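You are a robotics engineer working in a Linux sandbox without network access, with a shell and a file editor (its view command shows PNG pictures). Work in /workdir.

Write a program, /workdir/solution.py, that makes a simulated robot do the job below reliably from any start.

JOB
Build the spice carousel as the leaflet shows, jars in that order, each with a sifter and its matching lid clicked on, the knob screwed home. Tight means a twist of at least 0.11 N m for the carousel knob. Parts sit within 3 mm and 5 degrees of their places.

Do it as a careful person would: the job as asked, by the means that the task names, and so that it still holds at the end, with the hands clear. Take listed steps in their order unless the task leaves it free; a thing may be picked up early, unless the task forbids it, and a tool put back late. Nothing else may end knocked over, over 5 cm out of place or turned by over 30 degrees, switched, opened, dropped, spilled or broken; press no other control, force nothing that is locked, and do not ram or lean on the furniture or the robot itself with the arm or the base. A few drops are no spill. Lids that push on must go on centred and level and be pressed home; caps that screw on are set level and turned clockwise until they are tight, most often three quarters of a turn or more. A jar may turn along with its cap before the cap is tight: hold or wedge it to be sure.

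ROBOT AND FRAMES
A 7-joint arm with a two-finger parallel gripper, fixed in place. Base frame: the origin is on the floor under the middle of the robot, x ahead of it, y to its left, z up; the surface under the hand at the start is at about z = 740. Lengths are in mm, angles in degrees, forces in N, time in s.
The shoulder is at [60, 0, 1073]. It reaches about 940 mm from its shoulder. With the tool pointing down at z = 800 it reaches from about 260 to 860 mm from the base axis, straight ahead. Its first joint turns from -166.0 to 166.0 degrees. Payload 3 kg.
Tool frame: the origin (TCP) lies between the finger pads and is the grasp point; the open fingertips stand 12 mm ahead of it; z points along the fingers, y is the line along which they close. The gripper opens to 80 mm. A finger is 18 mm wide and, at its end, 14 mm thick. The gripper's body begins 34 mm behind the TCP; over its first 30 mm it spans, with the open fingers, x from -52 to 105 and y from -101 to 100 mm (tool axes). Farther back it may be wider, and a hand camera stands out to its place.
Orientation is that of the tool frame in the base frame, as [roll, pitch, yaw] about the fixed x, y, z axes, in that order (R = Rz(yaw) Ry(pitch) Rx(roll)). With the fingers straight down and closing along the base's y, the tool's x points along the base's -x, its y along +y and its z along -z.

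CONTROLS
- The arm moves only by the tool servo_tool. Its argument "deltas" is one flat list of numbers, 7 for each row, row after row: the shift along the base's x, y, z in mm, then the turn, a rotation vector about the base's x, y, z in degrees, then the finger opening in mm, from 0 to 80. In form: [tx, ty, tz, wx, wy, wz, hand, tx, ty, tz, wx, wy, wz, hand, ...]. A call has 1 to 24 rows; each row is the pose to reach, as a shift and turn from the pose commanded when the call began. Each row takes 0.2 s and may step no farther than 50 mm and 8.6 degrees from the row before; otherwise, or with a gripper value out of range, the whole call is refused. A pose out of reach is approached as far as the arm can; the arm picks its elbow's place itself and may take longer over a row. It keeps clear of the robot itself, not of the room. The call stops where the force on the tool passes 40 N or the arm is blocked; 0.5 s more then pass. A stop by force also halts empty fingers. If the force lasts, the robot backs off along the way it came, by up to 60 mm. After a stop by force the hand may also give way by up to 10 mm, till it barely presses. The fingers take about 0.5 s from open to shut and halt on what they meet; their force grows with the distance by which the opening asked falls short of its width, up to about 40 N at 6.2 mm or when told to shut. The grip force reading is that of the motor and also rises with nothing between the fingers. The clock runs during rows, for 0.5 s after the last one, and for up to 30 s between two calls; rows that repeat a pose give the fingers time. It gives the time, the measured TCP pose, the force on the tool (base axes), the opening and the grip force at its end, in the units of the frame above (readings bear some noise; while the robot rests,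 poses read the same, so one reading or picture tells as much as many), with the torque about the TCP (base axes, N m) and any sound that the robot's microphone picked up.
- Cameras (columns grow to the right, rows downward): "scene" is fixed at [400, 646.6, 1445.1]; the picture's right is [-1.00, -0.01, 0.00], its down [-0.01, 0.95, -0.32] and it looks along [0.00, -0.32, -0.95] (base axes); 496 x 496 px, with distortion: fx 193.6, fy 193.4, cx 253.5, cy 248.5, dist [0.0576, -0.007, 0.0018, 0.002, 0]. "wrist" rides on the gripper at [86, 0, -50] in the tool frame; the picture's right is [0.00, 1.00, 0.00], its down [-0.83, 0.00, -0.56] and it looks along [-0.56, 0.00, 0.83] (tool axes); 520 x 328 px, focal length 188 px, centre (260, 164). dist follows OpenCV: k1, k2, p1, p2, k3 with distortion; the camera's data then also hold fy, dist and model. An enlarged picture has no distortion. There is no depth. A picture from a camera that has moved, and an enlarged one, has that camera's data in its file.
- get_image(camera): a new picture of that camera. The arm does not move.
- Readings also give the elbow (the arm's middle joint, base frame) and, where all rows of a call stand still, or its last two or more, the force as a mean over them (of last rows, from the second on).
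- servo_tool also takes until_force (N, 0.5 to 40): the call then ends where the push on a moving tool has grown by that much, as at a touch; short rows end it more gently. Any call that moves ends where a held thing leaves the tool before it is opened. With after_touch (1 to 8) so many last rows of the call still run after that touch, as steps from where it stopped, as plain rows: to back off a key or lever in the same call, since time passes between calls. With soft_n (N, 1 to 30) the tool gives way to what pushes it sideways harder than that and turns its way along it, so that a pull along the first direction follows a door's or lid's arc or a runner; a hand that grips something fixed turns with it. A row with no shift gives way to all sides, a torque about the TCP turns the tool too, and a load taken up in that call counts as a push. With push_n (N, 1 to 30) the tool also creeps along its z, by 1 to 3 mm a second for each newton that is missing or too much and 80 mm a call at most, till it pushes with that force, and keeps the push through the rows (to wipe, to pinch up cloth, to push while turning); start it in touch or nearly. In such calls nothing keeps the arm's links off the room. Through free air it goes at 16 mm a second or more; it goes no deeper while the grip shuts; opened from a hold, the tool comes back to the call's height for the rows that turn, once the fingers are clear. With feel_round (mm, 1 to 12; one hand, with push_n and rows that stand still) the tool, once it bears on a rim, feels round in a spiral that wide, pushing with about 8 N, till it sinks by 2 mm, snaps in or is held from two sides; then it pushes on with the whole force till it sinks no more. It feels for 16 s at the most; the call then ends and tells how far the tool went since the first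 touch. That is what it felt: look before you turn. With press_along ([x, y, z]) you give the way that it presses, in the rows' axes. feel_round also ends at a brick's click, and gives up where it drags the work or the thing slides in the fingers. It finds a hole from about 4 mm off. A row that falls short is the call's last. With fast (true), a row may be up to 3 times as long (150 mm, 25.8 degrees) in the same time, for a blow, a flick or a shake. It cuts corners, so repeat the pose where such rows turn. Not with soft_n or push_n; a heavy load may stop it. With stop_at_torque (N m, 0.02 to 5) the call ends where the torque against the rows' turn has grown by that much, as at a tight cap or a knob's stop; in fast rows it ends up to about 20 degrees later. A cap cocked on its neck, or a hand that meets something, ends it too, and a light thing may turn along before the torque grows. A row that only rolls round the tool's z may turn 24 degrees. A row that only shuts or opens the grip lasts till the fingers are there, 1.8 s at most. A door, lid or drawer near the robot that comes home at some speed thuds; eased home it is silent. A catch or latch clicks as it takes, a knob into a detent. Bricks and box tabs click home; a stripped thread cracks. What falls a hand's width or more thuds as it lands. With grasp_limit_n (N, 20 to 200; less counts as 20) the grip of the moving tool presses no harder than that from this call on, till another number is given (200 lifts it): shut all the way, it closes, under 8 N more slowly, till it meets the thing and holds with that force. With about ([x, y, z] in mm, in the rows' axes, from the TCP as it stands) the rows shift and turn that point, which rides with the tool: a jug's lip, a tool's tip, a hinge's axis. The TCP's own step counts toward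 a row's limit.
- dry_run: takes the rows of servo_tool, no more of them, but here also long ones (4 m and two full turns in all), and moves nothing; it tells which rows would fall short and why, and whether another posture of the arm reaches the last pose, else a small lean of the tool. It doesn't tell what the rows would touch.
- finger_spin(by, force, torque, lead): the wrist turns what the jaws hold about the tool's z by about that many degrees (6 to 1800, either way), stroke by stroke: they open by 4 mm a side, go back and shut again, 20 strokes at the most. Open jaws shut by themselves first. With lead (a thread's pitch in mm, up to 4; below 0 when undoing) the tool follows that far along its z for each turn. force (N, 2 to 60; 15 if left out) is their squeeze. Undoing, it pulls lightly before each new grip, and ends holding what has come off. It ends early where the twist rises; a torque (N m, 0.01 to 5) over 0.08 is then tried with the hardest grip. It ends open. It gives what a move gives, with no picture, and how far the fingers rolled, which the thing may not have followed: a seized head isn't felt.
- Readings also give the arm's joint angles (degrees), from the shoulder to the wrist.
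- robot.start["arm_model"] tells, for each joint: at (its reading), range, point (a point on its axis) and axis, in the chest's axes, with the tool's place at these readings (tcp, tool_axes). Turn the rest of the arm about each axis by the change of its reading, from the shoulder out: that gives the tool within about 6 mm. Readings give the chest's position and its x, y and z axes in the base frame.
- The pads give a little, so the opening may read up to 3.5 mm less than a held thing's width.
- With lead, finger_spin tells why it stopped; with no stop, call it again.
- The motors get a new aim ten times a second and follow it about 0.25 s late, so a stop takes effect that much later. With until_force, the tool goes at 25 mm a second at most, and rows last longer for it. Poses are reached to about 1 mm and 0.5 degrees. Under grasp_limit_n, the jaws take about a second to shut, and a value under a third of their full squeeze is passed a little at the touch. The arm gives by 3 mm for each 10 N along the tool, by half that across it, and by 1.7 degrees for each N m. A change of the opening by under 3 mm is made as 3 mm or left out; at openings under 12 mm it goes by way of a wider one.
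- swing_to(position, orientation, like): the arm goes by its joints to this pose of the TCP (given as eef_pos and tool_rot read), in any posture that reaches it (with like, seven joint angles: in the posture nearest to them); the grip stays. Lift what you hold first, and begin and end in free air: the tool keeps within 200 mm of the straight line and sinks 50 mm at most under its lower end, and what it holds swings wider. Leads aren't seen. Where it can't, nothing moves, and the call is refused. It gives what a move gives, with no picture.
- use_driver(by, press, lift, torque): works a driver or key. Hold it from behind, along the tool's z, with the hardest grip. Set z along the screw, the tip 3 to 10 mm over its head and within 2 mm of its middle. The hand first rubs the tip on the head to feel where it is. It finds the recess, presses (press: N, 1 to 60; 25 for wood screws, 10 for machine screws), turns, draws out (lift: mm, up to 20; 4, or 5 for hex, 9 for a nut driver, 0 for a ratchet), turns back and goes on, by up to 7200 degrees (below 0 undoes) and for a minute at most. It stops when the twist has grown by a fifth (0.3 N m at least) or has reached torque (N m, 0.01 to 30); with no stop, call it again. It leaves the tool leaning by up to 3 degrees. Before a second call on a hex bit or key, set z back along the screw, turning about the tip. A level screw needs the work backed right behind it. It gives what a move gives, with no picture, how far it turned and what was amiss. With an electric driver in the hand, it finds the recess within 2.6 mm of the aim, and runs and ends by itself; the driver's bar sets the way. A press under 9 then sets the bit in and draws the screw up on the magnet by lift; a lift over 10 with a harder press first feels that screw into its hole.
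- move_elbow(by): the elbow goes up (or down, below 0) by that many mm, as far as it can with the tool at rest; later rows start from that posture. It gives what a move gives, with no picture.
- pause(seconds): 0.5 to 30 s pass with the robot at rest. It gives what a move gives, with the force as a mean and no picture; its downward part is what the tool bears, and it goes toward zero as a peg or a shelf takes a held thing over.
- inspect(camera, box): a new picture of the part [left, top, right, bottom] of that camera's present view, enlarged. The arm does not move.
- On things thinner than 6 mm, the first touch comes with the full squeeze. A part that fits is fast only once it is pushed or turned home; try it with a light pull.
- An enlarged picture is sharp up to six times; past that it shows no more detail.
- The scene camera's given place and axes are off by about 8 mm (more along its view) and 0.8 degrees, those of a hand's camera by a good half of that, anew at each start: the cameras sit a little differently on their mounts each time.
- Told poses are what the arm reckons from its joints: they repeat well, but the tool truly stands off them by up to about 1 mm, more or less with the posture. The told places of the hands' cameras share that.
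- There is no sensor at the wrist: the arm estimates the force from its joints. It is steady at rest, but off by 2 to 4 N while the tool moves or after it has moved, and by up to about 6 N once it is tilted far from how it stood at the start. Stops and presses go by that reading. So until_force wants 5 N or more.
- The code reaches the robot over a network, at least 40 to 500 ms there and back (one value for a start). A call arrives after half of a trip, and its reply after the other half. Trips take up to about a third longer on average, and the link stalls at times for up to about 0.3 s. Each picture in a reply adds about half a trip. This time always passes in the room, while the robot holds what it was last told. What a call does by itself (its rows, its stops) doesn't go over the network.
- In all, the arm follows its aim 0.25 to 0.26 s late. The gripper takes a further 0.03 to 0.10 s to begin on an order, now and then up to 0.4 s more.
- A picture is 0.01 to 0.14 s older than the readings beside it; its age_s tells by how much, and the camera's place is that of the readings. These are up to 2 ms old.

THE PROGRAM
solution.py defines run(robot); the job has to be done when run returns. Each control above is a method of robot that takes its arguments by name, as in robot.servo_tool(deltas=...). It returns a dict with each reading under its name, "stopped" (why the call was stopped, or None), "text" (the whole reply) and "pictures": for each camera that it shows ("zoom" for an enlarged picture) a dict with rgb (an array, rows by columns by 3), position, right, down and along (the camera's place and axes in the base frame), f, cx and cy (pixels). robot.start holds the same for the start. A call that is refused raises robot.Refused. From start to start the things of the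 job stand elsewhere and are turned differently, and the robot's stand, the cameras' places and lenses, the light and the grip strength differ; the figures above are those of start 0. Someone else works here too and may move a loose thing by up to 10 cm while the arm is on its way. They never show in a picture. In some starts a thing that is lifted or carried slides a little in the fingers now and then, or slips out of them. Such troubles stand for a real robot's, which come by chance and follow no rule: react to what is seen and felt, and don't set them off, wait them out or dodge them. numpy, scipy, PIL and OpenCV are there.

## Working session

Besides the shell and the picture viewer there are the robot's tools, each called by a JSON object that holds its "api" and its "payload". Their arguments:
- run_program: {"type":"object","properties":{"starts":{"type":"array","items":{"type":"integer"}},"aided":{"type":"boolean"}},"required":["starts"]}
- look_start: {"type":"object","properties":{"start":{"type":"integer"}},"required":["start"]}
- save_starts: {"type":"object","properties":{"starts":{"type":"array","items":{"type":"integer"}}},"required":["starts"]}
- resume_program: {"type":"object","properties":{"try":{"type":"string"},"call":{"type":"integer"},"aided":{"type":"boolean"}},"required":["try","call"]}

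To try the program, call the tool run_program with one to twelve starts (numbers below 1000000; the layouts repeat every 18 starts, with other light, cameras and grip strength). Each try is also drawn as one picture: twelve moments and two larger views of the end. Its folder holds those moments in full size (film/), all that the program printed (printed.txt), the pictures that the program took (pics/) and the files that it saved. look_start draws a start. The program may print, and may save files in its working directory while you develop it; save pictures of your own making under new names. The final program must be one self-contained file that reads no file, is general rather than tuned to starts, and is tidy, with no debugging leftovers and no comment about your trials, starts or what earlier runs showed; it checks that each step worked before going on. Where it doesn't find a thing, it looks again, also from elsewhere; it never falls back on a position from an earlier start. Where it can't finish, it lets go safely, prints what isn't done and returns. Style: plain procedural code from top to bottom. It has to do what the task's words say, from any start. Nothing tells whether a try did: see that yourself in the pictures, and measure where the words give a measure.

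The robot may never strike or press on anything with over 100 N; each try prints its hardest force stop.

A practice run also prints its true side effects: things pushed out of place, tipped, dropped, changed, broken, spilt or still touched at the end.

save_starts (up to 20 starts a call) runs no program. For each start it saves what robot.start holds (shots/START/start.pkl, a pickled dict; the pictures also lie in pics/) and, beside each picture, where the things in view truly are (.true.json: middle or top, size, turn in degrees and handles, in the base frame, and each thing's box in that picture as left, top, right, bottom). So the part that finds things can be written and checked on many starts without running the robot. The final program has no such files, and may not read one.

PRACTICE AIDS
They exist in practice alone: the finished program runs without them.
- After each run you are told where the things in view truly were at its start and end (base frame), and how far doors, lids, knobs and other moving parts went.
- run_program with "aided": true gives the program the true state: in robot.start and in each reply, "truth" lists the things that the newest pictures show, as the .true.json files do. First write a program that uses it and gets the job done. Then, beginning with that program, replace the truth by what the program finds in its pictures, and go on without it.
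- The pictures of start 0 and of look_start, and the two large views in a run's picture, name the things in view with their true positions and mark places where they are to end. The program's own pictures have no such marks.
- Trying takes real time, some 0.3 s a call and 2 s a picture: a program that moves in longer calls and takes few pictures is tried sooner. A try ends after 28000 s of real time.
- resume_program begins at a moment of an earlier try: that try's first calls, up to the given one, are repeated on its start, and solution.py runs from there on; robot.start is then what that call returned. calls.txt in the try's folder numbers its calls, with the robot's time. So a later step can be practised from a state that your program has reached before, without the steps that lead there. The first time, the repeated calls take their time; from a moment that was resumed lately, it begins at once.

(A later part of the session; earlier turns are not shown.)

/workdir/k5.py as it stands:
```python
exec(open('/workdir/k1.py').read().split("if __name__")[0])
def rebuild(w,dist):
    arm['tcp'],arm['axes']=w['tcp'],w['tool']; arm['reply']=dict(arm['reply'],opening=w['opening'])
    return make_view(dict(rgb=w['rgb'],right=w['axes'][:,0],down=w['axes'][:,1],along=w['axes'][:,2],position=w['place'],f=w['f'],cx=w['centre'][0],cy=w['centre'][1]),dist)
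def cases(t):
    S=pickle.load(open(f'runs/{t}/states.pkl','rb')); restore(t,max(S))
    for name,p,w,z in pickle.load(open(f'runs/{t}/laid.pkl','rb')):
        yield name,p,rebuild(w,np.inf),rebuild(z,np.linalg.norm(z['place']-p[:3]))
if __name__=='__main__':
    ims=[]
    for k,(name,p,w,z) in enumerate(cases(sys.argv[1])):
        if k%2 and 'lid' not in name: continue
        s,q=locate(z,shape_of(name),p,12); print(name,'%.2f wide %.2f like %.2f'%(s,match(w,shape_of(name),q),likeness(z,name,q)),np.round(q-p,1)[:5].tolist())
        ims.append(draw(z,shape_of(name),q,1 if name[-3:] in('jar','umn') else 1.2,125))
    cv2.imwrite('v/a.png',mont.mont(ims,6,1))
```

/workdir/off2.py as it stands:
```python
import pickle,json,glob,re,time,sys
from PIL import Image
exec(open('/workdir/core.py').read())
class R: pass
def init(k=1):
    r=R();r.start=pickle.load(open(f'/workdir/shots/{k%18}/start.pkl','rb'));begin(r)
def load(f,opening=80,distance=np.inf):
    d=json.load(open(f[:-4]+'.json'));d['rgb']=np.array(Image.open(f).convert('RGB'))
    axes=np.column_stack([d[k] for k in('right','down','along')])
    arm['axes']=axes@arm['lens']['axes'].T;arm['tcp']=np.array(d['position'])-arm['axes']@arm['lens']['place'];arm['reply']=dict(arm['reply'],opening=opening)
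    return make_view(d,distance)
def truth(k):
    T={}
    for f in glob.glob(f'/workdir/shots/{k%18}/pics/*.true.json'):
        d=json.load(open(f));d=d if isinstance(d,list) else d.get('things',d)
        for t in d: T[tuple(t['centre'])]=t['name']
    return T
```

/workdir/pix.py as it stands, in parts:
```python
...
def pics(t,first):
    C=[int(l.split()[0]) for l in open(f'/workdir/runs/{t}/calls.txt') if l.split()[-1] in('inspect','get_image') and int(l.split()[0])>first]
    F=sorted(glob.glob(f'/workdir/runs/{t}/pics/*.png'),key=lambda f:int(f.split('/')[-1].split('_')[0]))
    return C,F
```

{"api": "run_program", "payload": {"starts": [66,67,68,69,70,71,72,73,74,75,76,77]}}

```text
start 66: the program ran to its end; ended at 758 s after 157 calls; force stops 0; side effects: none; picture: runs/050_start66/film.png
truly, at the start (base frame, mm): carousel base middle [715.0, 30.0, 831.0], turned -164.0 degrees; glide ring middle [565.0, 467.0, 745.0], turned 166.0 degrees; carousel deck middle [565.0, 259.0, 761.0], turned -79.0 degrees; carousel column middle [830.0, 228.0, 784.0], turned -7.0 degrees; brass carousel collar middle [470.0, 521.0, 744.0], turned -127.0 degrees; sage spice jar middle [555.0, -236.0, 779.0], turned -125.0 degrees; spice sifter middle [634.0, -292.0, 747.0], turned 82.0 degrees; paprika spice jar middle [428.0, -472.0, 779.0], turned 14.0 degrees; spice sifter middle [722.0, -141.0, 747.0], turned -167.0 degrees; turmeric spice jar middle [714.0, -215.0, 779.0], turned 59.0 degrees; spice sifter middle [860.0, -353.0, 747.0], turned 25.0 degrees; garlic spice jar middle [519.0, -58.0, 779.0], turned -130.0 degrees; spice sifter middle [638.0, -386.0, 747.0], turned -80.0 degrees; pepper spice jar middle [536.0, -449.0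, 779.0], turned -102.0 degrees; spice sifter middle [857.0, -292.0, 747.0], turned -172.0 degrees; carousel knob middle [713.0, 455.0, 757.0], turned -129.0 degrees
truly, at the end (base frame, mm): carousel base middle [715.0, 30.0, 831.0], turned -164.0 degrees; carousel deck middle [714.0, 30.0, 789.0], turned -97.0 degrees; carousel column middle [830.0, 228.0, 784.0], turned -7.0 degrees; brass carousel collar middle [470.0, 521.0, 744.0], turned -127.0 degrees; sage spice jar middle [613.0, -287.0, 762.0], turned -138.0 degrees; spice sifter middle [712.0, -270.0, 747.0], turned 36.0 degrees; paprika spice jar middle [428.0, -472.0, 779.0], turned 14.0 degrees; spice sifter middle [722.0, -141.0, 747.0], turned -167.0 degrees; turmeric spice jar middle [714.0, -215.0, 779.0], turned 59.0 degrees; spice sifter middle [860.0, -353.0, 747.0], turned 25.0 degrees; garlic spice jar middle [519.0, -58.0, 779.0], turned -130.0 degrees; spice sifter middle [638.0, -386.0, 747.0], turned -80.0 degrees; pepper spice jar middle [536.0, -449.0, 779.0], turned -102.0 degrees; spice sifter middle [857.0, -292.0, 747.0], turned -172.0 degrees; carousel knob middle [713.0, 455.0, 757.0], turned -129.0 degrees; green spice lid middle [658.0, -141.0, 751.0], turned -13.0 degrees
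sage jar: the move ended early (stopped in row 4: the held thing left the tool; the commanded pose is now the measured one)
Stopped: not found: sage jar. Not done: sage jar, paprika jar, turmeric jar, garlic jar, pepper jar, sage sifter, paprika sifter, turmeric sifter, garlic sifter, pepper sifter, sage lid, paprika lid, turmeric lid, garlic lid, pepper lid, column, collar, knob.

start 67: the program ran to its end; ended at 955 s after 472 calls; force stops 0; side effects: none; picture: runs/050_start67/film.png
truly, at the start (base frame, mm): carousel base middle [594.0, 81.0, 831.0], turned -89.0 degrees; glide ring middle [571.0, 454.0, 745.0], turned 81.0 degrees; carousel deck middle [569.0, 290.0, 761.0], turned 3.0 degrees; carousel column middle [823.0, 116.0, 784.0], turned 104.0 degrees; brass carousel collar middle [690.0, 490.0, 744.0], turned 128.0 degrees; sage spice jar middle [808.0, -393.0, 779.0], turned -94.0 degrees; spice sifter middle [614.0, -252.0, 747.0], turned 35.0 degrees; paprika spice jar middle [695.0, -427.0, 779.0], turned -11.0 degrees; spice sifter middle [904.0, -214.0, 747.0], turned -8.0 degrees; turmeric spice jar middle [840.0, -220.0, 779.0], turned -19.0 degrees; spice sifter middle [674.0, -47.0, 747.0], turned 53.0 degrees; garlic spice jar middle [770.0, -39.0, 779.0], turned -23.0 degrees; spice sifter middle [794.0, -139.0, 747.0], turned -75.0 degrees; pepper spice jar middle [596.0, -160.0, 779.0], turned -114.0 degrees; spice sifter middle [483.0, -230.0, 747.0], turned -178.0 degrees; carousel knob middle [750.0, 268.0, 757.0], turned 155.0 degrees
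truly, at the end (base frame, mm): carousel base middle [594.0, 81.0, 831.0], turned -89.0 degrees; carousel deck middle [596.0, 81.0, 789.0], turned 5.0 degrees; carousel column middle [595.0, 80.0, 854.0], turned 105.0 degrees; brass carousel collar middle [595.0, 80.0, 902.0], turned 129.0 degrees; sage spice jar middle [652.0, 69.0, 815.0], turned -142.0 degrees; paprika spice jar middle [625.0, 131.0, 815.0], turned 30.0 degrees; turmeric spice jar middle [557.0, 124.0, 815.0], turned 58.0 degrees; garlic spice jar middle [542.0, 58.0, 815.0], turned -168.0 degrees; pepper spice jar middle [599.0, 24.0, 815.0], turned -70.0 degrees; carousel knob middle [594.0, 81.0, 925.0], turned 160.0 degrees; green spice lid middle [652.0, 69.0, 855.0], turned -33.0 degrees; red spice lid middle [625.0, 131.0, 855.0], turned -149.0 degrees; yellow spice lid middle [557.0, 124.0, 855.0], turned 37.0 degrees; white spice lid middle [542.0, 58.0, 855.0], turned 140.0 degrees; black spice lid middle [599.0, 24.0, 855.0], turned -161.0 degrees; spice carousel leaflet middle [964.0, 75.0, 873.0], turned -90.0 degrees
The carousel is built.

start 68: the program ran to its end; ended at 949 s after 516 calls; force stops 0; side effects: none; picture: runs/050_start68/film.png
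truly, at the start (base frame, mm): carousel base middle [661.0, -22.0, 831.0], turned 3.0 degrees; glide ring middle [760.0, 241.0, 745.0], turned 88.0 degrees; carousel deck middle [501.0, 245.0, 761.0], turned -25.0 degrees; carousel column middle [801.0, -197.0, 784.0], turned 152.0 degrees; brass carousel collar middle [668.0, 478.0, 744.0], turned -24.0 degrees; sage spice jar middle [530.0, -235.0, 779.0], turned 168.0 degrees; spice sifter middle [505.0, -60.0, 747.0], turned 93.0 degrees; paprika spice jar middle [586.0, -497.0, 779.0], turned -124.0 degrees; spice sifter middle [616.0, -248.0, 747.0], turned 102.0 degrees; turmeric spice jar middle [643.0, -174.0, 779.0], turned -171.0 degrees; spice sifter middle [503.0, -153.0, 747.0], turned 163.0 degrees; garlic spice jar middle [642.0, -394.0, 779.0], turned -170.0 degrees; spice sifter middle [471.0, -363.0, 747.0], turned 170.0 degrees; pepper spice jar middle [690.0, -558.0, 779.0], turned 82.0 degrees; spice sifter middle [733.0, -215.0, 747.0], turned 56.0 degrees; carousel knob middle [856.0, 386.0, 757.0], turned 60.0 degrees
truly, at the end (base frame, mm): carousel base middle [661.0, -22.0, 831.0], turned 3.0 degrees; carousel deck middle [662.0, -22.0, 789.0], turned -28.0 degrees; carousel column middle [661.0, -21.0, 854.0], turned 151.0 degrees; brass carousel collar middle [662.0, -22.0, 902.0], turned -28.0 degrees; sage spice jar middle [713.0, 5.0, 815.0], turned 134.0 degrees; paprika spice jar middle [652.0, 36.0, 815.0], turned -83.0 degrees; turmeric spice jar middle [604.0, -11.0, 815.0], turned -162.0 degrees; garlic spice jar middle [634.0, -73.0, 815.0], turned -1.0 degrees; pepper spice jar middle [702.0, -63.0, 815.0], turned -54.0 degrees; carousel knob middle [661.0, -22.0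, 925.0], turned 62.0 degrees; green spice lid middle [713.0, 5.0, 855.0], turned 52.0 degrees; red spice lid middle [652.0, 36.0, 855.0], turned -139.0 degrees; yellow spice lid middle [604.0, -11.0, 855.0], turned -77.0 degrees; white spice lid middle [634.0, -73.0, 855.0], turned -32.0 degrees; black spice lid middle [702.0, -63.0, 855.0], turned -84.0 degrees; spice carousel leaflet middle [955.0, -20.0, 873.0], turned -90.0 degrees
ring: the move ended early (stopped in row 7: the held thing left the tool; the commanded pose is now the measured one)
The carousel is built.

start 69: the program ran to its end; ended at 1050 s after 483 calls; force stops 0; side effects: none; picture: runs/050_start69/film.png
truly, at the start (base frame, mm): carousel base middle [641.0, -55.0, 831.0], turned 81.0 degrees; glide ring middle [511.0, 108.0, 745.0], turned 66.0 degrees; carousel deck middle [475.0, 333.0, 761.0], turned 107.0 degrees; carousel column middle [637.0, 294.0, 784.0], turned 53.0 degrees; brass carousel collar middle [389.0, -73.0, 744.0], turned 23.0 degrees; sage spice jar middle [707.0, -493.0, 779.0], turned 64.0 degrees; spice sifter middle [514.0, -343.0, 747.0], turned -130.0 degrees; paprika spice jar middle [740.0, -280.0, 779.0], turned 158.0 degrees; spice sifter middle [817.0, -67.0, 747.0], turned 6.0 degrees; turmeric spice jar middle [801.0, -359.0, 779.0], turned 8.0 degrees; spice sifter middle [684.0, -191.0, 747.0], turned -161.0 degrees; garlic spice jar middle [662.0, -598.0, 779.0], turned 129.0 degrees; spice sifter middle [709.0, -416.0, 747.0], turned -147.0 degrees; pepper spice jar middle [790.0, -149.0, 779.0], turned -154.0 degrees; spice sifter middle [599.0, -306.0, 747.0], turned 106.0 degrees; carousel knob middle [867.0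, 195.0, 757.0], turned -27.0 degrees
truly, at the end (base frame, mm): carousel base middle [641.0, -55.0, 831.0], turned 81.0 degrees; carousel deck middle [640.0, -54.0, 789.0], turned 139.0 degrees; carousel column middle [641.0, -55.0, 854.0], turned 47.0 degrees; brass carousel collar middle [640.0, -55.0, 902.0], turned 24.0 degrees; sage spice jar middle [678.0, -10.0, 815.0], turned 79.0 degrees; paprika spice jar middle [610.0, -4.0, 815.0], turned 38.0 degrees; turmeric spice jar middle [585.0, -67.0, 815.0], turned 112.0 degrees; garlic spice jar middle [635.0, -112.0, 815.0], turned 7.0 degrees; pepper spice jar middle [694.0, -77.0, 815.0], turned -102.0 degrees; carousel knob middle [641.0, -55.0, 925.0], turned -22.0 degrees; green spice lid middle [678.0, -10.0, 855.0], turned -100.0 degrees; red spice lid middle [610.0, -4.0, 855.0], turned 141.0 degrees; yellow spice lid middle [585.0, -67.0, 855.0], turned -111.0 degrees; white spice lid middle [635.0, -112.0, 855.0], turned -148.0 degrees; black spice lid middle [694.0, -77.0, 855.0], turned -48.0 degrees; spice carousel leaflet middle [964.0, -75.0, 873.0], turned -90.0 degrees
The carousel is built.

start 70: the program ran to its end; ended at 1032 s after 477 calls; force stops 0; side effects: none; picture: runs/050_start70/film.png
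truly, at the start (base frame, mm): carousel base middle [530.0, 68.0, 831.0], turned 177.0 degrees; glide ring middle [627.0, 522.0, 745.0], turned 107.0 degrees; carousel deck middle [500.0, 311.0, 761.0], turned 29.0 degrees; carousel column middle [699.0, 288.0, 784.0], turned 11.0 degrees; brass carousel collar middle [817.0, 384.0, 744.0], turned -146.0 degrees; sage spice jar middle [682.0, 3.0, 779.0], turned 146.0 degrees; spice sifter middle [789.0, 72.0, 747.0], turned 99.0 degrees; paprika spice jar middle [672.0, -166.0, 779.0], turned 123.0 degrees; spice sifter middle [710.0, -418.0, 747.0], turned 19.0 degrees; turmeric spice jar middle [777.0, -152.0, 779.0], turned 57.0 degrees; spice sifter middle [357.0, -361.0, 747.0], turned -140.0 degrees; garlic spice jar middle [805.0, -265.0, 779.0], turned -175.0 degrees; spice sifter middle [836.0, -410.0, 747.0], turned 110.0 degrees; pepper spice jar middle [560.0, -296.0, 779.0], turned 52.0 degrees; spice sifter middle [640.0, -369.0, 747.0], turned 72.0 degrees; carousel knob middle [755.0, 251.0, 757.0], turned -79.0 degrees
truly, at the end (base frame, mm): carousel base middle [529.0, 68.0, 831.0], turned 177.0 degrees; carousel deck middle [530.0, 68.0, 789.0], turned 31.0 degrees; carousel column middle [529.0, 68.0, 854.0], turned 16.0 degrees; brass carousel collar middle [530.0, 68.0, 902.0], turned -140.0 degrees; sage spice jar middle [585.0, 81.0, 815.0], turned 147.0 degrees; paprika spice jar middle [533.0, 125.0, 815.0], turned -171.0 degrees; turmeric spice jar middle [475.0, 90.0, 815.0], turned 126.0 degrees; garlic spice jar middle [491.0, 24.0, 815.0], turned -55.0 degrees; pepper spice jar middle [559.0, 18.0, 815.0], turned 25.0 degrees; carousel knob middle [529.0, 68.0, 925.0],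 turned -73.0 degrees; green spice lid middle [585.0, 81.0, 855.0], turned 75.0 degrees; red spice lid middle [533.0, 125.0, 855.0], turned -168.0 degrees; yellow spice lid middle [475.0, 90.0, 855.0], turned 152.0 degrees; white spice lid middle [491.0, 24.0, 855.0], turned 8.0 degrees; black spice lid middle [559.0, 18.0, 855.0], turned 27.0 degrees
The carousel is built.

start 71: the program ran to its end; ended at 1301 s after 604 calls; force stops 0; side effects: none; picture: runs/050_start71/film.png
truly, at the start (base frame, mm): carousel base middle [656.0, -40.0, 831.0], turned -93.0 degrees; glide ring middle [400.0, 457.0, 745.0], turned -93.0 degrees; carousel deck middle [621.0, 170.0, 761.0], turned 12.0 degrees; carousel column middle [724.0, -220.0, 784.0], turned 115.0 degrees; brass carousel collar middle [479.0, 236.0, 744.0], turned 163.0 degrees; sage spice jar middle [663.0, -574.0, 779.0], turned 118.0 degrees; spice sifter middle [512.0, -10.0, 747.0], turned 84.0 degrees; paprika spice jar middle [651.0, -232.0, 779.0], turned 102.0 degrees; spice sifter middle [755.0, -453.0, 747.0], turned 122.0 degrees; turmeric spice jar middle [819.0, 112.0, 779.0], turned -5.0 degrees; spice sifter middle [524.0, -392.0, 747.0], turned -70.0 degrees; garlic spice jar middle [815.0, -311.0, 779.0], turned -4.0 degrees; spice sifter middle [568.0, -223.0, 747.0], turned 160.0 degrees; pepper spice jar middle [790.0, -124.0, 779.0], turned 60.0 degrees; spice sifter middle [500.0, -490.0, 747.0], turned -157.0 degrees; carousel knob middle [808.0, 310.0, 757.0], turned 74.0 degrees
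truly, at the end (base frame, mm): carousel base middle [656.0, -40.0, 831.0], turned -93.0 degrees; carousel deck middle [658.0, -40.0, 789.0], turned -34.0 degrees; carousel column middle [657.0, -41.0, 854.0], turned 115.0 degrees; brass carousel collar middle [656.0, -40.0, 902.0], turned 159.0 degrees; sage spice jar middle [693.0, -85.0, 815.0], turned 54.0 degrees; paprika spice jar middle [712.0, -19.0, 815.0], turned -84.0 degrees; turmeric spice jar middle [655.0, 19.0, 815.0], turned 23.0 degrees; garlic spice jar middle [602.0, -23.0, 815.0], turned 28.0 degrees; pepper spice jar middle [624.0, -88.0, 815.0], turned 35.0 degrees; carousel knob middle [656.0, -40.0, 925.0], turned 79.0 degrees; green spice lid middle [693.0, -85.0, 855.0], turned 27.0 degrees; red spice lid middle [712.0, -19.0, 855.0], turned 40.0 degrees; yellow spice lid middle [655.0, 19.0, 855.0], turned 54.0 degrees; white spice lid middle [602.0, -23.0, 855.0], turned 30.0 degrees; black spice lid middle [624.0, -88.0, 855.0], turned -178.0 degrees; spice carousel leaflet middle [961.0, -3.0, 873.0], turned -92.0 degrees
paprika sifter: the move ended early (stopped in row 14: the held thing left the tool; the commanded pose is now the measured one)
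garlic lid: the move ended early (stopped in row 7: the held thing left the tool; the commanded pose is now the measured one)
The carousel is built.

start 72: the program ran to its end; ended at 892 s after 463 calls; force stops 0; side effects: none; picture: runs/050_start72/film.png
truly, at the start (base frame, mm): carousel base middle [500.0, 355.0, 831.0], turned 36.0 degrees; glide ring middle [307.0, 391.0, 745.0], turned -50.0 degrees; carousel deck middle [391.0, 589.0, 761.0], turned -43.0 degrees; carousel column middle [297.0, 768.0, 784.0], turned -13.0 degrees; brass carousel collar middle [562.0, 535.0, 744.0], turned -89.0 degrees; sage spice jar middle [844.0, 376.0, 779.0], turned -81.0 degrees; spice sifter middle [525.0, 162.0, 747.0], turned -35.0 degrees; paprika spice jar middle [595.0, 107.0, 779.0], turned 67.0 degrees; spice sifter middle [686.0, 184.0, 747.0], turned -45.0 degrees; turmeric spice jar middle [896.0, 270.0, 779.0], turned -179.0 degrees; spice sifter middle [685.0, 57.0, 747.0], turned 150.0 degrees; garlic spice jar middle [804.0, 217.0, 779.0], turned 73.0 degrees; spice sifter middle [757.0, -142.0, 747.0], turned -86.0 degrees; pepper spice jar middle [717.0, 356.0, 779.0], turned 141.0 degrees; spice sifter middle [915.0, 70.0, 747.0], turned -150.0 degrees; carousel knob middle [198.0, 757.0, 757.0], turned 74.0 degrees
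truly, at the end (base frame, mm): carousel deck middle [501.0, 355.0, 789.0], turned -41.0 degrees; carousel column middle [500.0, 355.0, 854.0], turned -9.0 degrees; brass carousel collar middle [501.0, 355.0, 902.0], turned -90.0 degrees; sage spice jar middle [558.0, 368.0, 815.0], turned 147.0 degrees; paprika spice jar middle [506.0, 414.0, 815.0], turned 114.0 degrees; turmeric spice jar middle [447.0, 379.0, 815.0], turned -173.0 degrees; garlic spice jar middle [462.0, 312.0, 815.0], turned 180.0 degrees; pepper spice jar middle [530.0, 305.0, 815.0], turned -175.0 degrees; carousel knob middle [500.0, 355.0, 925.0], turned 72.0 degrees; green spice lid middle [558.0, 368.0, 855.0], turned 125.0 degrees; red spice lid middle [506.0, 414.0, 855.0], turned 43.0 degrees; yellow spice lid middle [447.0, 379.0, 855.0], turned 179.0 degrees; white spice lid middle [462.0, 312.0, 855.0], turned -97.0 degrees; black spice lid middle [530.0, 305.0, 855.0], turned -30.0 degrees
The carousel is built.

start 73: the program ran to its end; ended at 981 s after 473 calls; force stops 0; side effects: none; picture: runs/050_start73/film.png
truly, at the start (base frame, mm): carousel base middle [641.0, -21.0, 831.0], turned -87.0 degrees; glide ring middle [697.0, 147.0, 745.0], turned 165.0 degrees; carousel deck middle [530.0, 218.0, 761.0], turned -18.0 degrees; carousel column middle [796.0, 85.0, 784.0], turned 112.0 degrees; brass carousel collar middle [550.0, 453.0, 744.0], turned -1.0 degrees; sage spice jar middle [630.0, -309.0, 779.0], turned 13.0 degrees; spice sifter middle [709.0, -310.0, 747.0], turned -7.0 degrees; paprika spice jar middle [739.0, -582.0, 779.0], turned 133.0 degrees; spice sifter middle [785.0, -58.0, 747.0], turned 18.0 degrees; turmeric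 spice jar middle [764.0, -233.0, 779.0], turned 7.0 degrees; spice sifter middle [575.0, -396.0, 747.0], turned 51.0 degrees; garlic spice jar middle [681.0, -235.0, 779.0], turned 121.0 degrees; spice sifter middle [393.0, -56.0, 747.0], turned -99.0 degrees; pepper spice jar middle [787.0, -152.0, 779.0], turned -134.0 degrees; spice sifter middle [467.0, -422.0, 747.0], turned -107.0 degrees; carousel knob middle [791.0, 248.0, 757.0], turned 156.0 degrees
truly, at the end (base frame, mm): carousel base middle [641.0, -21.0, 831.0], turned -87.0 degrees; carousel deck middle [642.0, -21.0, 789.0], turned -10.0 degrees; carousel column middle [641.0, -22.0, 854.0], turned 110.0 degrees; brass carousel collar middle [641.0, -21.0, 902.0], turned -1.0 degrees; sage spice jar middle [692.0, -49.0, 815.0], turned 3.0 degrees; paprika spice jar middle [683.0, 20.0, 815.0], turned 110.0 degrees; turmeric spice jar middle [615.0, 31.0, 815.0], turned -126.0 degrees; garlic spice jar middle [583.0, -29.0, 815.0], turned -128.0 degrees; pepper spice jar middle [630.0, -77.0, 815.0], turned -119.0 degrees; carousel knob middle [641.0, -21.0, 925.0], turned 158.0 degrees; green spice lid middle [692.0, -49.0, 855.0], turned 173.0 degrees; red spice lid middle [683.0, 20.0, 855.0], turned -112.0 degrees; yellow spice lid middle [615.0, 31.0, 855.0], turned 7.0 degrees; white spice lid middle [583.0, -29.0, 855.0], turned -45.0 degrees; black spice lid middle [630.0, -77.0, 855.0], turned -42.0 degrees; spice carousel leaflet middle [964.0, -25.0, 873.0], turned -90.0 degrees
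The carousel is built.

start 74: the program ran to its end; ended at 982 s after 520 calls; force stops 0; side effects: none; picture: runs/050_start74/film.png
truly, at the start (base frame, mm): carousel base middle [624.0, -22.0, 831.0], turned -90.0 degrees; glide ring middle [805.0, 245.0, 745.0], turned 92.0 degrees; carousel deck middle [529.0, 187.0, 761.0], turned -89.0 degrees; carousel column middle [700.0, 123.0, 784.0], turned 79.0 degrees; brass carousel collar middle [687.0, 437.0, 744.0], turned -137.0 degrees; sage spice jar middle [527.0, -511.0, 779.0], turned 166.0 degrees; spice sifter middle [452.0, -374.0, 747.0], turned 80.0 degrees; paprika spice jar middle [687.0, -420.0, 779.0], turned -118.0 degrees; spice sifter middle [763.0, -63.0, 747.0], turned 130.0 degrees; turmeric spice jar middle [728.0, -270.0, 779.0], turned 102.0 degrees; spice sifter middle [783.0, -172.0, 747.0], turned 29.0 degrees; garlic spice jar middle [402.0, -121.0, 779.0], turned 69.0 degrees; spice sifter middle [716.0, -579.0, 747.0], turned 16.0 degrees; pepper spice jar middle [705.0, -182.0, 779.0], turned -168.0 degrees; spice sifter middle [762.0, -403.0, 747.0], turned 11.0 degrees; carousel knob middle [451.0, 366.0, 757.0], turned -172.0 degrees
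truly, at the end (base frame, mm): carousel base middle [625.0, -22.0, 831.0], turned -90.0 degrees; carousel deck middle [625.0, -23.0, 789.0], turned -87.0 degrees; carousel column middle [625.0, -22.0, 854.0], turned 96.0 degrees; brass carousel collar middle [625.0, -22.0, 902.0], turned -137.0 degrees; sage spice jar middle [674.0, -54.0, 815.0], turned 54.0 degrees; paprika spice jar middle [671.0, 15.0, 815.0], turned -81.0 degrees; turmeric spice jar middle [604.0, 32.0, 815.0], turned -50.0 degrees; garlic spice jar middle [566.0, -26.0, 815.0], turned -152.0 degrees; pepper spice jar middle [611.0, -77.0, 815.0], turned -135.0 degrees; carousel knob middle [625.0, -22.0, 925.0], turned -171.0 degrees; green spice lid middle [674.0, -54.0, 855.0], turned 76.0 degrees; red spice lid middle [671.0, 15.0, 855.0], turned -41.0 degrees; yellow spice lid middle [604.0, 32.0, 855.0], turned 3.0 degrees; white spice lid middle [566.0, -26.0, 855.0], turned -2.0 degrees; black spice lid middle [611.0, -77.0, 855.0], turned 3.0 degrees; spice carousel leaflet middle [964.0, -25.0, 873.0], turned -90.0 degrees
The carousel is built.

start 75: the program ran to its end; ended at 992 s after 483 calls; force stops 0; side effects: none; picture: runs/050_start75/film.png
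truly, at the start (base frame, mm): carousel base middle [570.0, 139.0, 831.0], turned -135.0 degrees; glide ring middle [789.0, 451.0, 745.0], turned 93.0 degrees; carousel deck middle [549.0, 419.0, 761.0], turned -80.0 degrees; carousel column middle [725.0, 354.0, 784.0], turned 17.0 degrees; brass carousel collar middle [517.0, 651.0, 744.0], turned 126.0 degrees; sage spice jar middle [551.0, -289.0, 779.0], turned -82.0 degrees; spice sifter middle [912.0, -133.0, 747.0], turned -136.0 degrees; paprika spice jar middle [707.0, -113.0, 779.0], turned 82.0 degrees; spice sifter middle [773.0, -31.0, 747.0], turned 95.0 degrees; turmeric spice jar middle [756.0, -297.0, 779.0], turned 121.0 degrees; spice sifter middle [743.0, 154.0, 747.0], turned 140.0 degrees; garlic spice jar middle [658.0, -303.0, 779.0], turned -23.0 degrees; spice sifter middle [864.0, -227.0, 747.0], turned 111.0 degrees; pepper spice jar middle [742.0, 244.0, 779.0], turned -129.0 degrees; spice sifter middle [387.0, -326.0, 747.0], turned 75.0 degrees; carousel knob middle [441.0, 572.0, 757.0], turned 35.0 degrees
truly, at the end (base frame, mm): carousel base middle [570.0, 139.0, 831.0], turned -135.0 degrees; carousel deck middle [570.0, 139.0, 789.0], turned -78.0 degrees; carousel column middle [570.0, 139.0, 854.0], turned 16.0 degrees; brass carousel collar middle [570.0, 139.0, 902.0], turned 124.0 degrees; sage spice jar middle [623.0, 116.0, 815.0], turned 158.0 degrees; turmeric spice jar middle [541.0, 189.0, 815.0], turned -161.0 degrees; garlic spice jar middle [514.0, 127.0, 815.0], turned -59.0 degrees; pepper spice jar middle [564.0, 82.0, 815.0], turned 59.0 degrees; carousel knob middle [570.0, 139.0, 925.0], turned 34.0 degrees; green spice lid middle [623.0, 116.0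, 855.0], turned 0.0 degrees; red spice lid middle [609.0, 183.0, 855.0], turned 157.0 degrees; yellow spice lid middle [541.0, 189.0, 855.0], turned -106.0 degrees; white spice lid middle [514.0, 127.0, 855.0], turned 69.0 degrees; black spice lid middle [563.0, 82.0, 855.0], turned 40.0 degrees
The carousel is built.

start 76: the program ran to its end; ended at 657 s after 150 calls; force stops 0; side effects: none; picture: runs/050_start76/film.png
truly, at the start (base frame, mm): carousel base middle [376.0, 557.0, 831.0], turned -43.0 degrees; glide ring middle [46.0, 738.0, 745.0], turned -141.0 degrees; carousel deck middle [246.0, 739.0, 761.0], turned -43.0 degrees; carousel column middle [492.0, 500.0, 784.0], turned 49.0 degrees; brass carousel collar middle [80.0, 554.0, 744.0], turned 63.0 degrees; sage spice jar middle [755.0, 547.0, 779.0], turned -148.0 degrees; spice sifter middle [173.0, 588.0, 747.0], turned 66.0 degrees; paprika spice jar middle [585.0, 257.0, 779.0], turned -148.0 degrees; spice sifter middle [569.0, 398.0, 747.0], turned -177.0 degrees; turmeric spice jar middle [491.0, 648.0, 779.0], turned -120.0 degrees; spice sifter middle [759.0, 379.0, 747.0], turned -178.0 degrees; garlic spice jar middle [858.0, 351.0, 779.0], turned -128.0 degrees; spice sifter middle [740.0, 219.0, 747.0], turned -179.0 degrees; pepper spice jar middle [714.0, 434.0, 779.0], turned -151.0 degrees; spice sifter middle [531.0, 585.0, 747.0], turned 114.0 degrees; carousel knob middle [419.0, 722.0, 757.0], turned 175.0 degrees
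truly, at the end (base frame, mm): carousel base middle [376.0, 557.0, 831.0], turned -43.0 degrees; carousel deck middle [376.0, 556.0, 789.0], turned -44.0 degrees; carousel column middle [492.0, 500.0, 784.0], turned 49.0 degrees; brass carousel collar middle [80.0, 554.0, 744.0], turned 63.0 degrees; sage spice jar middle [807.0, 599.0, 762.0], turned 137.0 degrees; spice sifter middle [173.0, 588.0, 747.0], turned 66.0 degrees; paprika spice jar middle [585.0, 257.0, 779.0], turned -148.0 degrees; spice sifter middle [569.0, 398.0, 747.0], turned -177.0 degrees; turmeric spice jar middle [491.0, 648.0, 779.0], turned -120.0 degrees; spice sifter middle [759.0, 379.0, 747.0], turned -178.0 degrees; garlic spice jar middle [858.0, 351.0, 779.0], turned -128.0 degrees; spice sifter middle [740.0, 219.0, 747.0], turned -179.0 degrees; pepper spice jar middle [714.0, 434.0, 779.0], turned -151.0 degrees; spice sifter middle [531.0, 585.0, 747.0], turned 114.0 degrees; carousel knob middle [419.0, 722.0, 757.0], turned 175.0 degrees; green spice lid middle [286.0, 453.0, 751.0], turned 16.0 degrees
sage jar: the move ended early (stopped in row 4: the held thing left the tool; the commanded pose is now the measured one)
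Stopped: not found: sage jar. Not done: sage jar, paprika jar, turmeric jar, garlic jar, pepper jar, sage sifter, paprika sifter, turmeric sifter, garlic sifter, pepper sifter, sage lid, paprika lid, turmeric lid, garlic lid, pepper lid, column, collar, knob.

start 77: the program ran to its end; ended at 868 s after 453 calls; force stops 0; side effects: none; picture: runs/050_start77/film.png
truly, at the start (base frame, mm): carousel base middle [622.0, 28.0, 831.0], turned -81.0 degrees; glide ring middle [506.0, 367.0, 745.0], turned 150.0 degrees; carousel deck middle [657.0, 283.0, 761.0], turned 94.0 degrees; carousel column middle [477.0, -11.0, 784.0], turned 3.0 degrees; brass carousel collar middle [807.0, 152.0, 744.0], turned 67.0 degrees; sage spice jar middle [562.0, -176.0, 779.0], turned 154.0 degrees; spice sifter middle [653.0, -110.0, 747.0], turned -73.0 degrees; paprika spice jar middle [694.0, -428.0, 779.0], turned -95.0 degrees; spice sifter middle [777.0, 62.0, 747.0], turned 87.0 degrees; turmeric spice jar middle [788.0, -88.0, 779.0], turned 30.0 degrees; spice sifter middle [377.0, -299.0, 747.0], turned -172.0 degrees; garlic spice jar middle [492.0, -484.0, 779.0], turned 175.0 degrees; spice sifter middle [490.0, -122.0, 747.0], turned 51.0 degrees; pepper spice jar middle [715.0, -268.0, 779.0], turned -128.0 degrees; spice sifter middle [689.0, -173.0, 747.0], turned -67.0 degrees; carousel knob middle [638.0, 452.0, 757.0], turned 89.0 degrees
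truly, at the end (base frame, mm): carousel base middle [622.0, 28.0, 831.0], turned -81.0 degrees; carousel deck middle [622.0, 29.0, 789.0], turned 67.0 degrees; carousel column middle [621.0, 28.0, 854.0], turned 6.0 degrees; brass carousel collar middle [621.0, 28.0, 902.0], turned 61.0 degrees; sage spice jar middle [675.0, 6.0, 815.0], turned 130.0 degrees; paprika spice jar middle [660.0, 73.0, 815.0], turned 97.0 degrees; turmeric spice jar middle [592.0, 79.0, 815.0], turned -108.0 degrees; garlic spice jar middle [565.0, 16.0, 815.0], turned -65.0 degrees; pepper spice jar middle [616.0, -29.0, 815.0], turned -115.0 degrees; carousel knob middle [622.0, 28.0, 925.0], turned 94.0 degrees; green spice lid middle [675.0, 6.0, 855.0], turned -100.0 degrees; red spice lid middle [660.0, 73.0, 855.0], turned -22.0 degrees; yellow spice lid middle [592.0, 79.0, 855.0], turned -72.0 degrees; white spice lid middle [565.0, 16.0, 855.0], turned 81.0 degrees; black spice lid middle [616.0, -29.0, 855.0], turned -148.0 degrees; spice carousel leaflet middle [964.0, 25.0, 873.0], turned -90.0 degrees
The carousel is built.
```

```bash
cd /workdir && for s in 66 76; do echo == $s; awk '/STATE sage jar/{f=1} f' runs/050_start$s/log.txt | cut -c1-220; done; cat pix.py; cat k10.py
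```

```text
== 66
 180.6 c84   STATE sage jar
 180.6 c84   pick sage jar [555.0, -236.0, 740.0] r548 ('turn -38 lean 25', [0.0, 0.0, 58.0], 0, 0)
 186.3 c87      see jar 20 score 0.53 d [0.59, 0.31, 0.0] 
 188.6 c89      see jar 6 score 0.51 d [-0.07, 0.36, 0.0] 
 197.1 c93      ! [556.4, -235.0, 939.0] F [-0.1, 1.4, -0.6] open 0.0 ['stopped in row 4: the held thing left the tool; the commanded pose is now the measured one']
 197.1 c93      SHORT [([555.4, -234.8, 998.3], -37, 25), ([761.4, -25.4, 1004.3], -74, 25)] at [556.4, -235.0, 939.0] -38 25 [-8.6, 22.4, -23.2, 108.1, 22.2, 74.4, 20.6]
 197.1 c93   TROUBLE <run_path>.Trouble: the move ended early (stopped in row 4: the held thing left the tool; the commanded pose is now the measured one) ['mount', 'put_on', 'line_up', 'travel', 'follow', 'follow'] [556
 204.9 c97      see deck 115 score 0.74 d [-0.68, -0.2, 0.09] 
 209.3 c99   suspects sage jar -25 [[597.0, -270.0], [592.0, -290.0], [700.0, -332.0]]
 209.3 c100     examine sage jar score 0.09 [559.0, -309.0, 762.0, -54.0, 70.0] tilt 89
 209.3 c101     examine sage jar score 0.07 [562.0, -310.0, 762.0, -60.0, 69.0] tilt 92
 209.3 c102     examine sage jar score 0.00 [701.0, -334.0, 740.0, 0.0, 0.0] tilt 0
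 241.0 c104  suspects sage jar -37 []
 264.3 c106  suspects sage jar -13 [[609.0, -253.0], [658.0, -144.0]]
 264.3 c107     examine sage jar score 0.24 [611.0, -255.0, 740.0, 0.0, 0.0] tilt 0
 264.3 c108     examine sage jar score 0.20 [660.0, -142.0, 818.0, 0.0, 180.0] tilt 180
 295.4 c110  suspects sage jar -49 []
 321.8 c112  suspects sage jar -1 [[611.0, -243.0]]
 321.8 c113     examine sage jar score 0.20 [612.0, -243.0, 740.0, 0.0, 0.0] tilt 0
 345.8 c115     elbow [-24.4, 21.7, -27.8, 98.0, -24.8, 70.9, -69.8] -> [-24.4, 21.7, -27.8, 98.0, -24.7, 71.0, -69.8] [0.1, -0.1, 0.1]
 347.0 c116  suspects sage jar -61 []
 377.1 c118  suspects sage jar 11 []
 409.9 c121     elbow [-33.5, 22.3, -31.3, 98.0, -23.7, 70.8, -70.2] -> [-33.5, 22.3, -31.3, 98.0, -23.7, 70.7, -70.2] [0.3, 0.3, -0.1]
 411.0 c122  suspects sage jar -73 []
 440.8 c125  suspects sage jar 23 []
 475.1 c128     elbow [-40.5, 23.6, -37.2, 98.2, -20.9, 69.7, -72.3] -> [-53.6, 20.9, -21.6, 97.7, -27.4, 71.8, -68.4] [0.3, 0.1, 0.8]
 476.6 c129  suspects sage jar -85 []
 508.5 c132     elbow [19.9, 22.8, 32.6, 96.3, -44.6, 80.3, -58.7] -> [36.6, 20.1, 12.7, 97.0, -37.8, 76.4, -62.3] [-0.1, 0.2, -0.1]
 510.1 c133  suspects sage jar 34 []
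 546.1 c136     elbow [-46.9, 25.7, -44.2, 98.1, -17.3, 69.2, -74.5] -> [-54.7, 23.2, -34.6, 97.8, -22.1, 70.5, -71.5] [0.7, 0.2, 0.2]
 547.5 c137  suspects sage jar -97 []
 583.0 c140     elbow [36.2, 22.3, 27.7, 95.8, -43.3, 79.8, -59.5] -> [36.2, 22.3, 27.7, 95.8, -43.3, 79.8, -59.5] [0.4, -0.4, 0.0]
 584.1 c141  suspects sage jar 47 []
 612.5 c143     elbow [44.2, 22.9, 32.7, 96.2, -45.3, 80.4, -58.4] -> [60.6, 20.2, 12.9, 96.9, -38.5, 76.5, -61.9] [0.0, -0.1, -0.3]
 614.1 c144  suspects sage jar 59 []
 642.7 c146  suspects sage jar 71 [[355.0, 675.0]]
 642.7 c147     examine sage jar score 0.04 [328.0, 660.0, 762.0, 1.0, 82.0] tilt 82
 674.7 c149  suspects sage jar 83 []
 704.9 c151     elbow [84.0, 22.4, 28.0, 95.8, -43.7, 79.7, -59.4] -> [84.0, 22.4, 28.0, 95.8, -43.7, 79.7, -59.4] [0.0, -0.1, -0.1]
 706.0 c152  suspects sage jar 95 []
 734.9 c154     elbow [91.5, 23.4, 33.6, 95.7, -45.7, 81.1, -58.0] -> [110.2, 20.3, 11.2, 96.5, -38.0, 76.7, -62.1] [-0.2, -0.1, 0.0]
 736.5 c155  suspects sage jar 107 []
 736.5 c155  TROUBLE <run_path>.Trouble: not found: sage jar ['run', 'mount', 'find_again', 'hunt'] [-162.5, 590.7, 1049.4] 79.4
 757.4 c157  END 2 {'base': [713.4, 30.7]}
== 76
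 173.8 c88   STATE sage jar
 173.8 c88   pick sage jar [755.0, 547.0, 740.0] r885 ('turn 180 lean 32', [0.0, 0.0, 58.0], 0, 0)
 178.6 c90      elbow [23.1, 64.3, 29.9, 51.0, -36.0, 39.1, -166.3] -> [27.4, 62.1, 20.4, 51.9, -24.8, 37.1, -170.1] [0.3, -0.5, 0.2]
 180.9 c92      see jar 20 score 0.59 d [-0.04, -0.55, 0.0] 
 182.6 c94      see jar 6 score 0.58 d [-0.11, -0.25, 0.0] 
 188.5 c97   set_down sage jar
 190.0 c98      ! [755.6, 546.1, 929.6] F [2.7, 1.1, -0.4] open 0.0 ['stopped in row 4: the held thing left the tool; the commanded pose is now the measured one']
 190.0 c98      SHORT [([755.5, 545.6, 998.1], 180, 32), ([590.8, 515.6, 998.1], 180, 32)] at [755.6, 546.1, 929.6] 180 32 [27.0, 64.0, 20.7, 52.6, -26.2, 34.4, -169.3]
 190.0 c98   TROUBLE <run_path>.Trouble: the move ended early (stopped in row 4: the held thing left the tool; the commanded pose is now the measured one) ['mount', 'put_on', 'fetch', 'set_down', 'travel', 'follow', 'fol
 195.4 c102     see deck 115 score 0.83 d [0.43, 0.47, 0.01] 
 198.8 c104  suspects sage jar 38 []
 222.0 c106  suspects sage jar 26 []
 244.6 c108  suspects sage jar 50 []
 270.0 c110  suspects sage jar 14 []
 296.7 c112  suspects sage jar 62 []
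 317.2 c114  suspects sage jar 2 []
 344.3 c116  suspects sage jar 74 []
 377.1 c119     elbow [25.9, 21.7, -26.5, 97.7, -25.4, 71.4, -69.5] -> [26.0, 21.7, -26.4, 97.7, -25.5, 71.4, -69.5] [0.0, 0.9, -0.1]
 378.0 c120  suspects sage jar -10 []
 407.0 c123  suspects sage jar 86 []
 439.3 c126     elbow [18.4, 22.7, -31.9, 97.7, -23.1, 70.6, -70.8] -> [18.4, 22.7, -31.9, 97.7, -23.1, 70.6, -70.8] [0.2, 0.5, -0.1]
 440.2 c127  suspects sage jar -22 []
 471.6 c130  suspects sage jar 98 []
 507.1 c133     elbow [10.5, 23.6, -36.6, 98.1, -21.3, 69.8, -72.2] -> [-3.7, 20.8, -19.8, 97.6, -28.2, 72.0, -68.1] [0.1, 0.1, 0.3]
 508.4 c134  suspects sage jar -34 []
 543.6 c137     elbow [86.1, 26.4, 45.0, 95.4, -50.3, 84.2, -55.8] -> [95.0, 23.3, 33.5, 96.0, -45.5, 81.0, -58.1] [0.3, 0.1, -1.3]
 544.7 c138  suspects sage jar 110 [[-263.0, 835.0]]
 544.7 c139     examine sage jar score 0.04 [-280.0, 817.0, 762.0, -57.0, 56.0] tilt 80
 575.9 c141     elbow [102.9, 24.7, 38.9, 95.4, -47.8, 82.5, -57.3] -> [102.8, 24.7, 38.9, 95.4, -47.8, 82.4, -57.3] [0.4, 0.3, 0.3]
 576.9 c142  suspects sage jar 122 []
 597.6 c144     elbow [99.3, 33.3, 60.7, 95.0, -58.6, 89.9, -52.3] -> [99.3, 33.3, 60.7, 95.0, -58.6, 89.9, -52.3] [0.2, 0.2, 0.0]
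 598.5 c145  suspects sage jar 134 []
 627.2 c147     elbow [104.6, 47.0, 76.9, 92.9, -71.9, 101.7, -48.4] -> [104.6, 47.0, 76.9, 92.9, -71.9, 101.6, -48.4] [0.1, 0.2, 0.1]
 628.1 c148  suspects sage jar 146 []
 628.1 c148  TROUBLE <run_path>.Trouble: not found: sage jar ['run', 'mount', 'find_again', 'hunt'] [-487.5, 316.2, 1049.1] 80.0
 657.4 c150  END 2 {'base': [376.3, 557.1]}
"""picture files of a resumed try by call number"""
import glob,re
def pics(t,first):
    C=[int(l.split()[0]) for l in open(f'/workdir/runs/{t}/calls.txt') if l.split()[-1] in('inspect','get_image') and int(l.split()[0])>first]
    F=sorted(glob.glob(f'/workdir/runs/{t}/pics/*.png'),key=lambda f:int(f.split('/')[-1].split('_')[0]))
    return C,F
exec(open('/workdir/k5.py').read().split("if __name__=='__main__':\n    ims")[0])
from pix import pics
t,first=sys.argv[1],int(sys.argv[2]); C,F=pics(t,first); M=dict(zip(C,F[-len(C):]))
S=pickle.load(open(f'runs/{t}/states.pkl','rb'))
for l in open(f'runs/{t}/log.txt'):
    m=re.search(r'c(\d+) +examine (.*) score (\S+) (\[.*\])',l)
    if not m or float(m[3])<.4 or not re.search(sys.argv[3],m[2]): continue
    c,name,p=int(m[1]),m[2],np.r_[eval(m[4]),0]; shape=shape_of(name)
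    restore(t,max(k for k in S if k<=c))
    pl=np.array(json.load(open(M[c][:-4]+'.json'))['position'])
    z=load(M[c],distance=np.linalg.norm(pl-p[:3])); look=lambda *a:z
    evs=[]; _e=evidence
    def evidence(v,s,q):
        r=_e(v,s,q); evs.append((r,q)); return r
    s,q=examine(None,name,on_axis(p,HEIGHT[shape]/2)); evidence=_e
    other=max([(r,tilt_of(o)) for r,o in evs if turn_of(o)[:,2]@turn_of(q)[:,2]<.8],default=(0,0))
    print(c,name,'score %.2f tilt %.0f'%(s,tilt_of(q)),'was %.0f'%tilt_of(p),'ev %.0f other %.0f@%.0f'%(max(r for r,o in evs),*other),flush=True)
```

```bash
cd /workdir && cat k1.py k5.py mont.py; python - <<'E'
from pix import pics
for t in ('050_start66','050_start76'):
    C,F=pics(t,0); print(len(C),len(F)); M=dict(zip(C,F[-len(C):]))
    print({c:M[c].split('/')[-1] for c in C if 96<c<110})
E
```

```text
exec(open('/workdir/off2.py').read())
import mont
def draw(view,shape,pose,z=1.0,half=None):
    im=cv2.resize(view['rgb'],None,fx=z,fy=z,interpolation=cv2.INTER_CUBIC)[...,::-1].copy()
    own,px,n=edges_of(view,shape,pose); a=agreement(view,px,n)
    for p,g in zip(px,a): cv2.circle(im,(int(p[0]*z),int(p[1]*z)),1,(0,255,0) if g>.4 else (0,0,255),-1)
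    if half is None: return im
    m=(px.max(0)+px.min(0))/2*z
    return cv2.getRectSubPix(im,(2*half,2*half),(float(m[0]),float(m[1])))
def restore(t,c):
    init(int(t.split('start')[1]))
    n,a,r,th=pickle.load(open(f'/workdir/runs/{t}/states.pkl','rb'))[c]
    arm.update(a); room.update(r); things.update(th)
if __name__=='__main__':
    restore('042_start65',114)
    v=load('runs/043_start65/pics/143_zoom.png',distance=400); w=load('runs/043_start65/pics/140_zoom.png')
    print(v['size'],w['size'],w['f'])
    p=resting('jar',(540,-4),90,38)
    s,p=locate(v,'jar',p,10); print(s,p,likeness(v,'paprika jar',p),match(w,'jar',p))
    cv2.imwrite('v/a.png',mont.mont([v['rgb'][...,::-1],draw(v,'jar',p)],2,0.8))
exec(open('/workdir/k1.py').read().split("if __name__")[0])
def rebuild(w,dist):
    arm['tcp'],arm['axes']=w['tcp'],w['tool']; arm['reply']=dict(arm['reply'],opening=w['opening'])
    return make_view(dict(rgb=w['rgb'],right=w['axes'][:,0],down=w['axes'][:,1],along=w['axes'][:,2],position=w['place'],f=w['f'],cx=w['centre'][0],cy=w['centre'][1]),dist)
def cases(t):
    S=pickle.load(open(f'runs/{t}/states.pkl','rb')); restore(t,max(S))
    for name,p,w,z in pickle.load(open(f'runs/{t}/laid.pkl','rb')):
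        yield name,p,rebuild(w,np.inf),rebuild(z,np.linalg.norm(z['place']-p[:3]))
if __name__=='__main__':
    ims=[]
    for k,(name,p,w,z) in enumerate(cases(sys.argv[1])):
        if k%2 and 'lid' not in name: continue
        s,q=locate(z,shape_of(name),p,12); print(name,'%.2f wide %.2f like %.2f'%(s,match(w,shape_of(name),q),likeness(z,name,q)),np.round(q-p,1)[:5].tolist())
        ims.append(draw(z,shape_of(name),q,1 if name[-3:] in('jar','umn') else 1.2,125))
    cv2.imwrite('v/a.png',mont.mont(ims,6,1))
import sys,cv2,numpy as np
def mont(ims,cols,scale=1.0):
    ims=[cv2.resize(i,None,fx=scale,fy=scale,interpolation=cv2.INTER_CUBIC if scale>1 else cv2.INTER_AREA) for i in ims]
    h=max(i.shape[0] for i in ims);w=max(i.shape[1] for i in ims)
    rows=(len(ims)+cols-1)//cols
    M=np.zeros((rows*h,cols*w,3),np.uint8)
    for k,i in enumerate(ims):
        M[k//cols*h:k//cols*h+i.shape[0],k%cols*w:k%cols*w+i.shape[1]]=i
    return M
if __name__=='__main__':
    out,cols,scale=sys.argv[1],int(sys.argv[2]),float(sys.argv[3])
    cv2.imwrite(out,mont([cv2.imread(f) for f in sys.argv[4:]],cols,scale))
56 58
{97: '120_zoom.png', 99: '122_zoom.png', 100: '123_zoom.png', 101: '125_zoom.png', 102: '126_zoom.png', 104: '128_zoom.png', 106: '131_zoom.png', 107: '132_zoom.png', 108: '134_zoom.png'}
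48 50
{102: '124_zoom.png', 104: '126_zoom.png', 106: '129_zoom.png', 108: '132_zoom.png'}
```

```bash
cd /workdir && python mont.py v/a.png 3 0.75 runs/050_start66/pics/122_zoom.png runs/050_start66/pics/123_zoom.png runs/050_start66/pics/128_zoom.png runs/050_start76/pics/126_zoom.png runs/050_start76/pics/129_zoom.png runs/050_start76/pics/132_zoom.png
```

```text
(no output)
```

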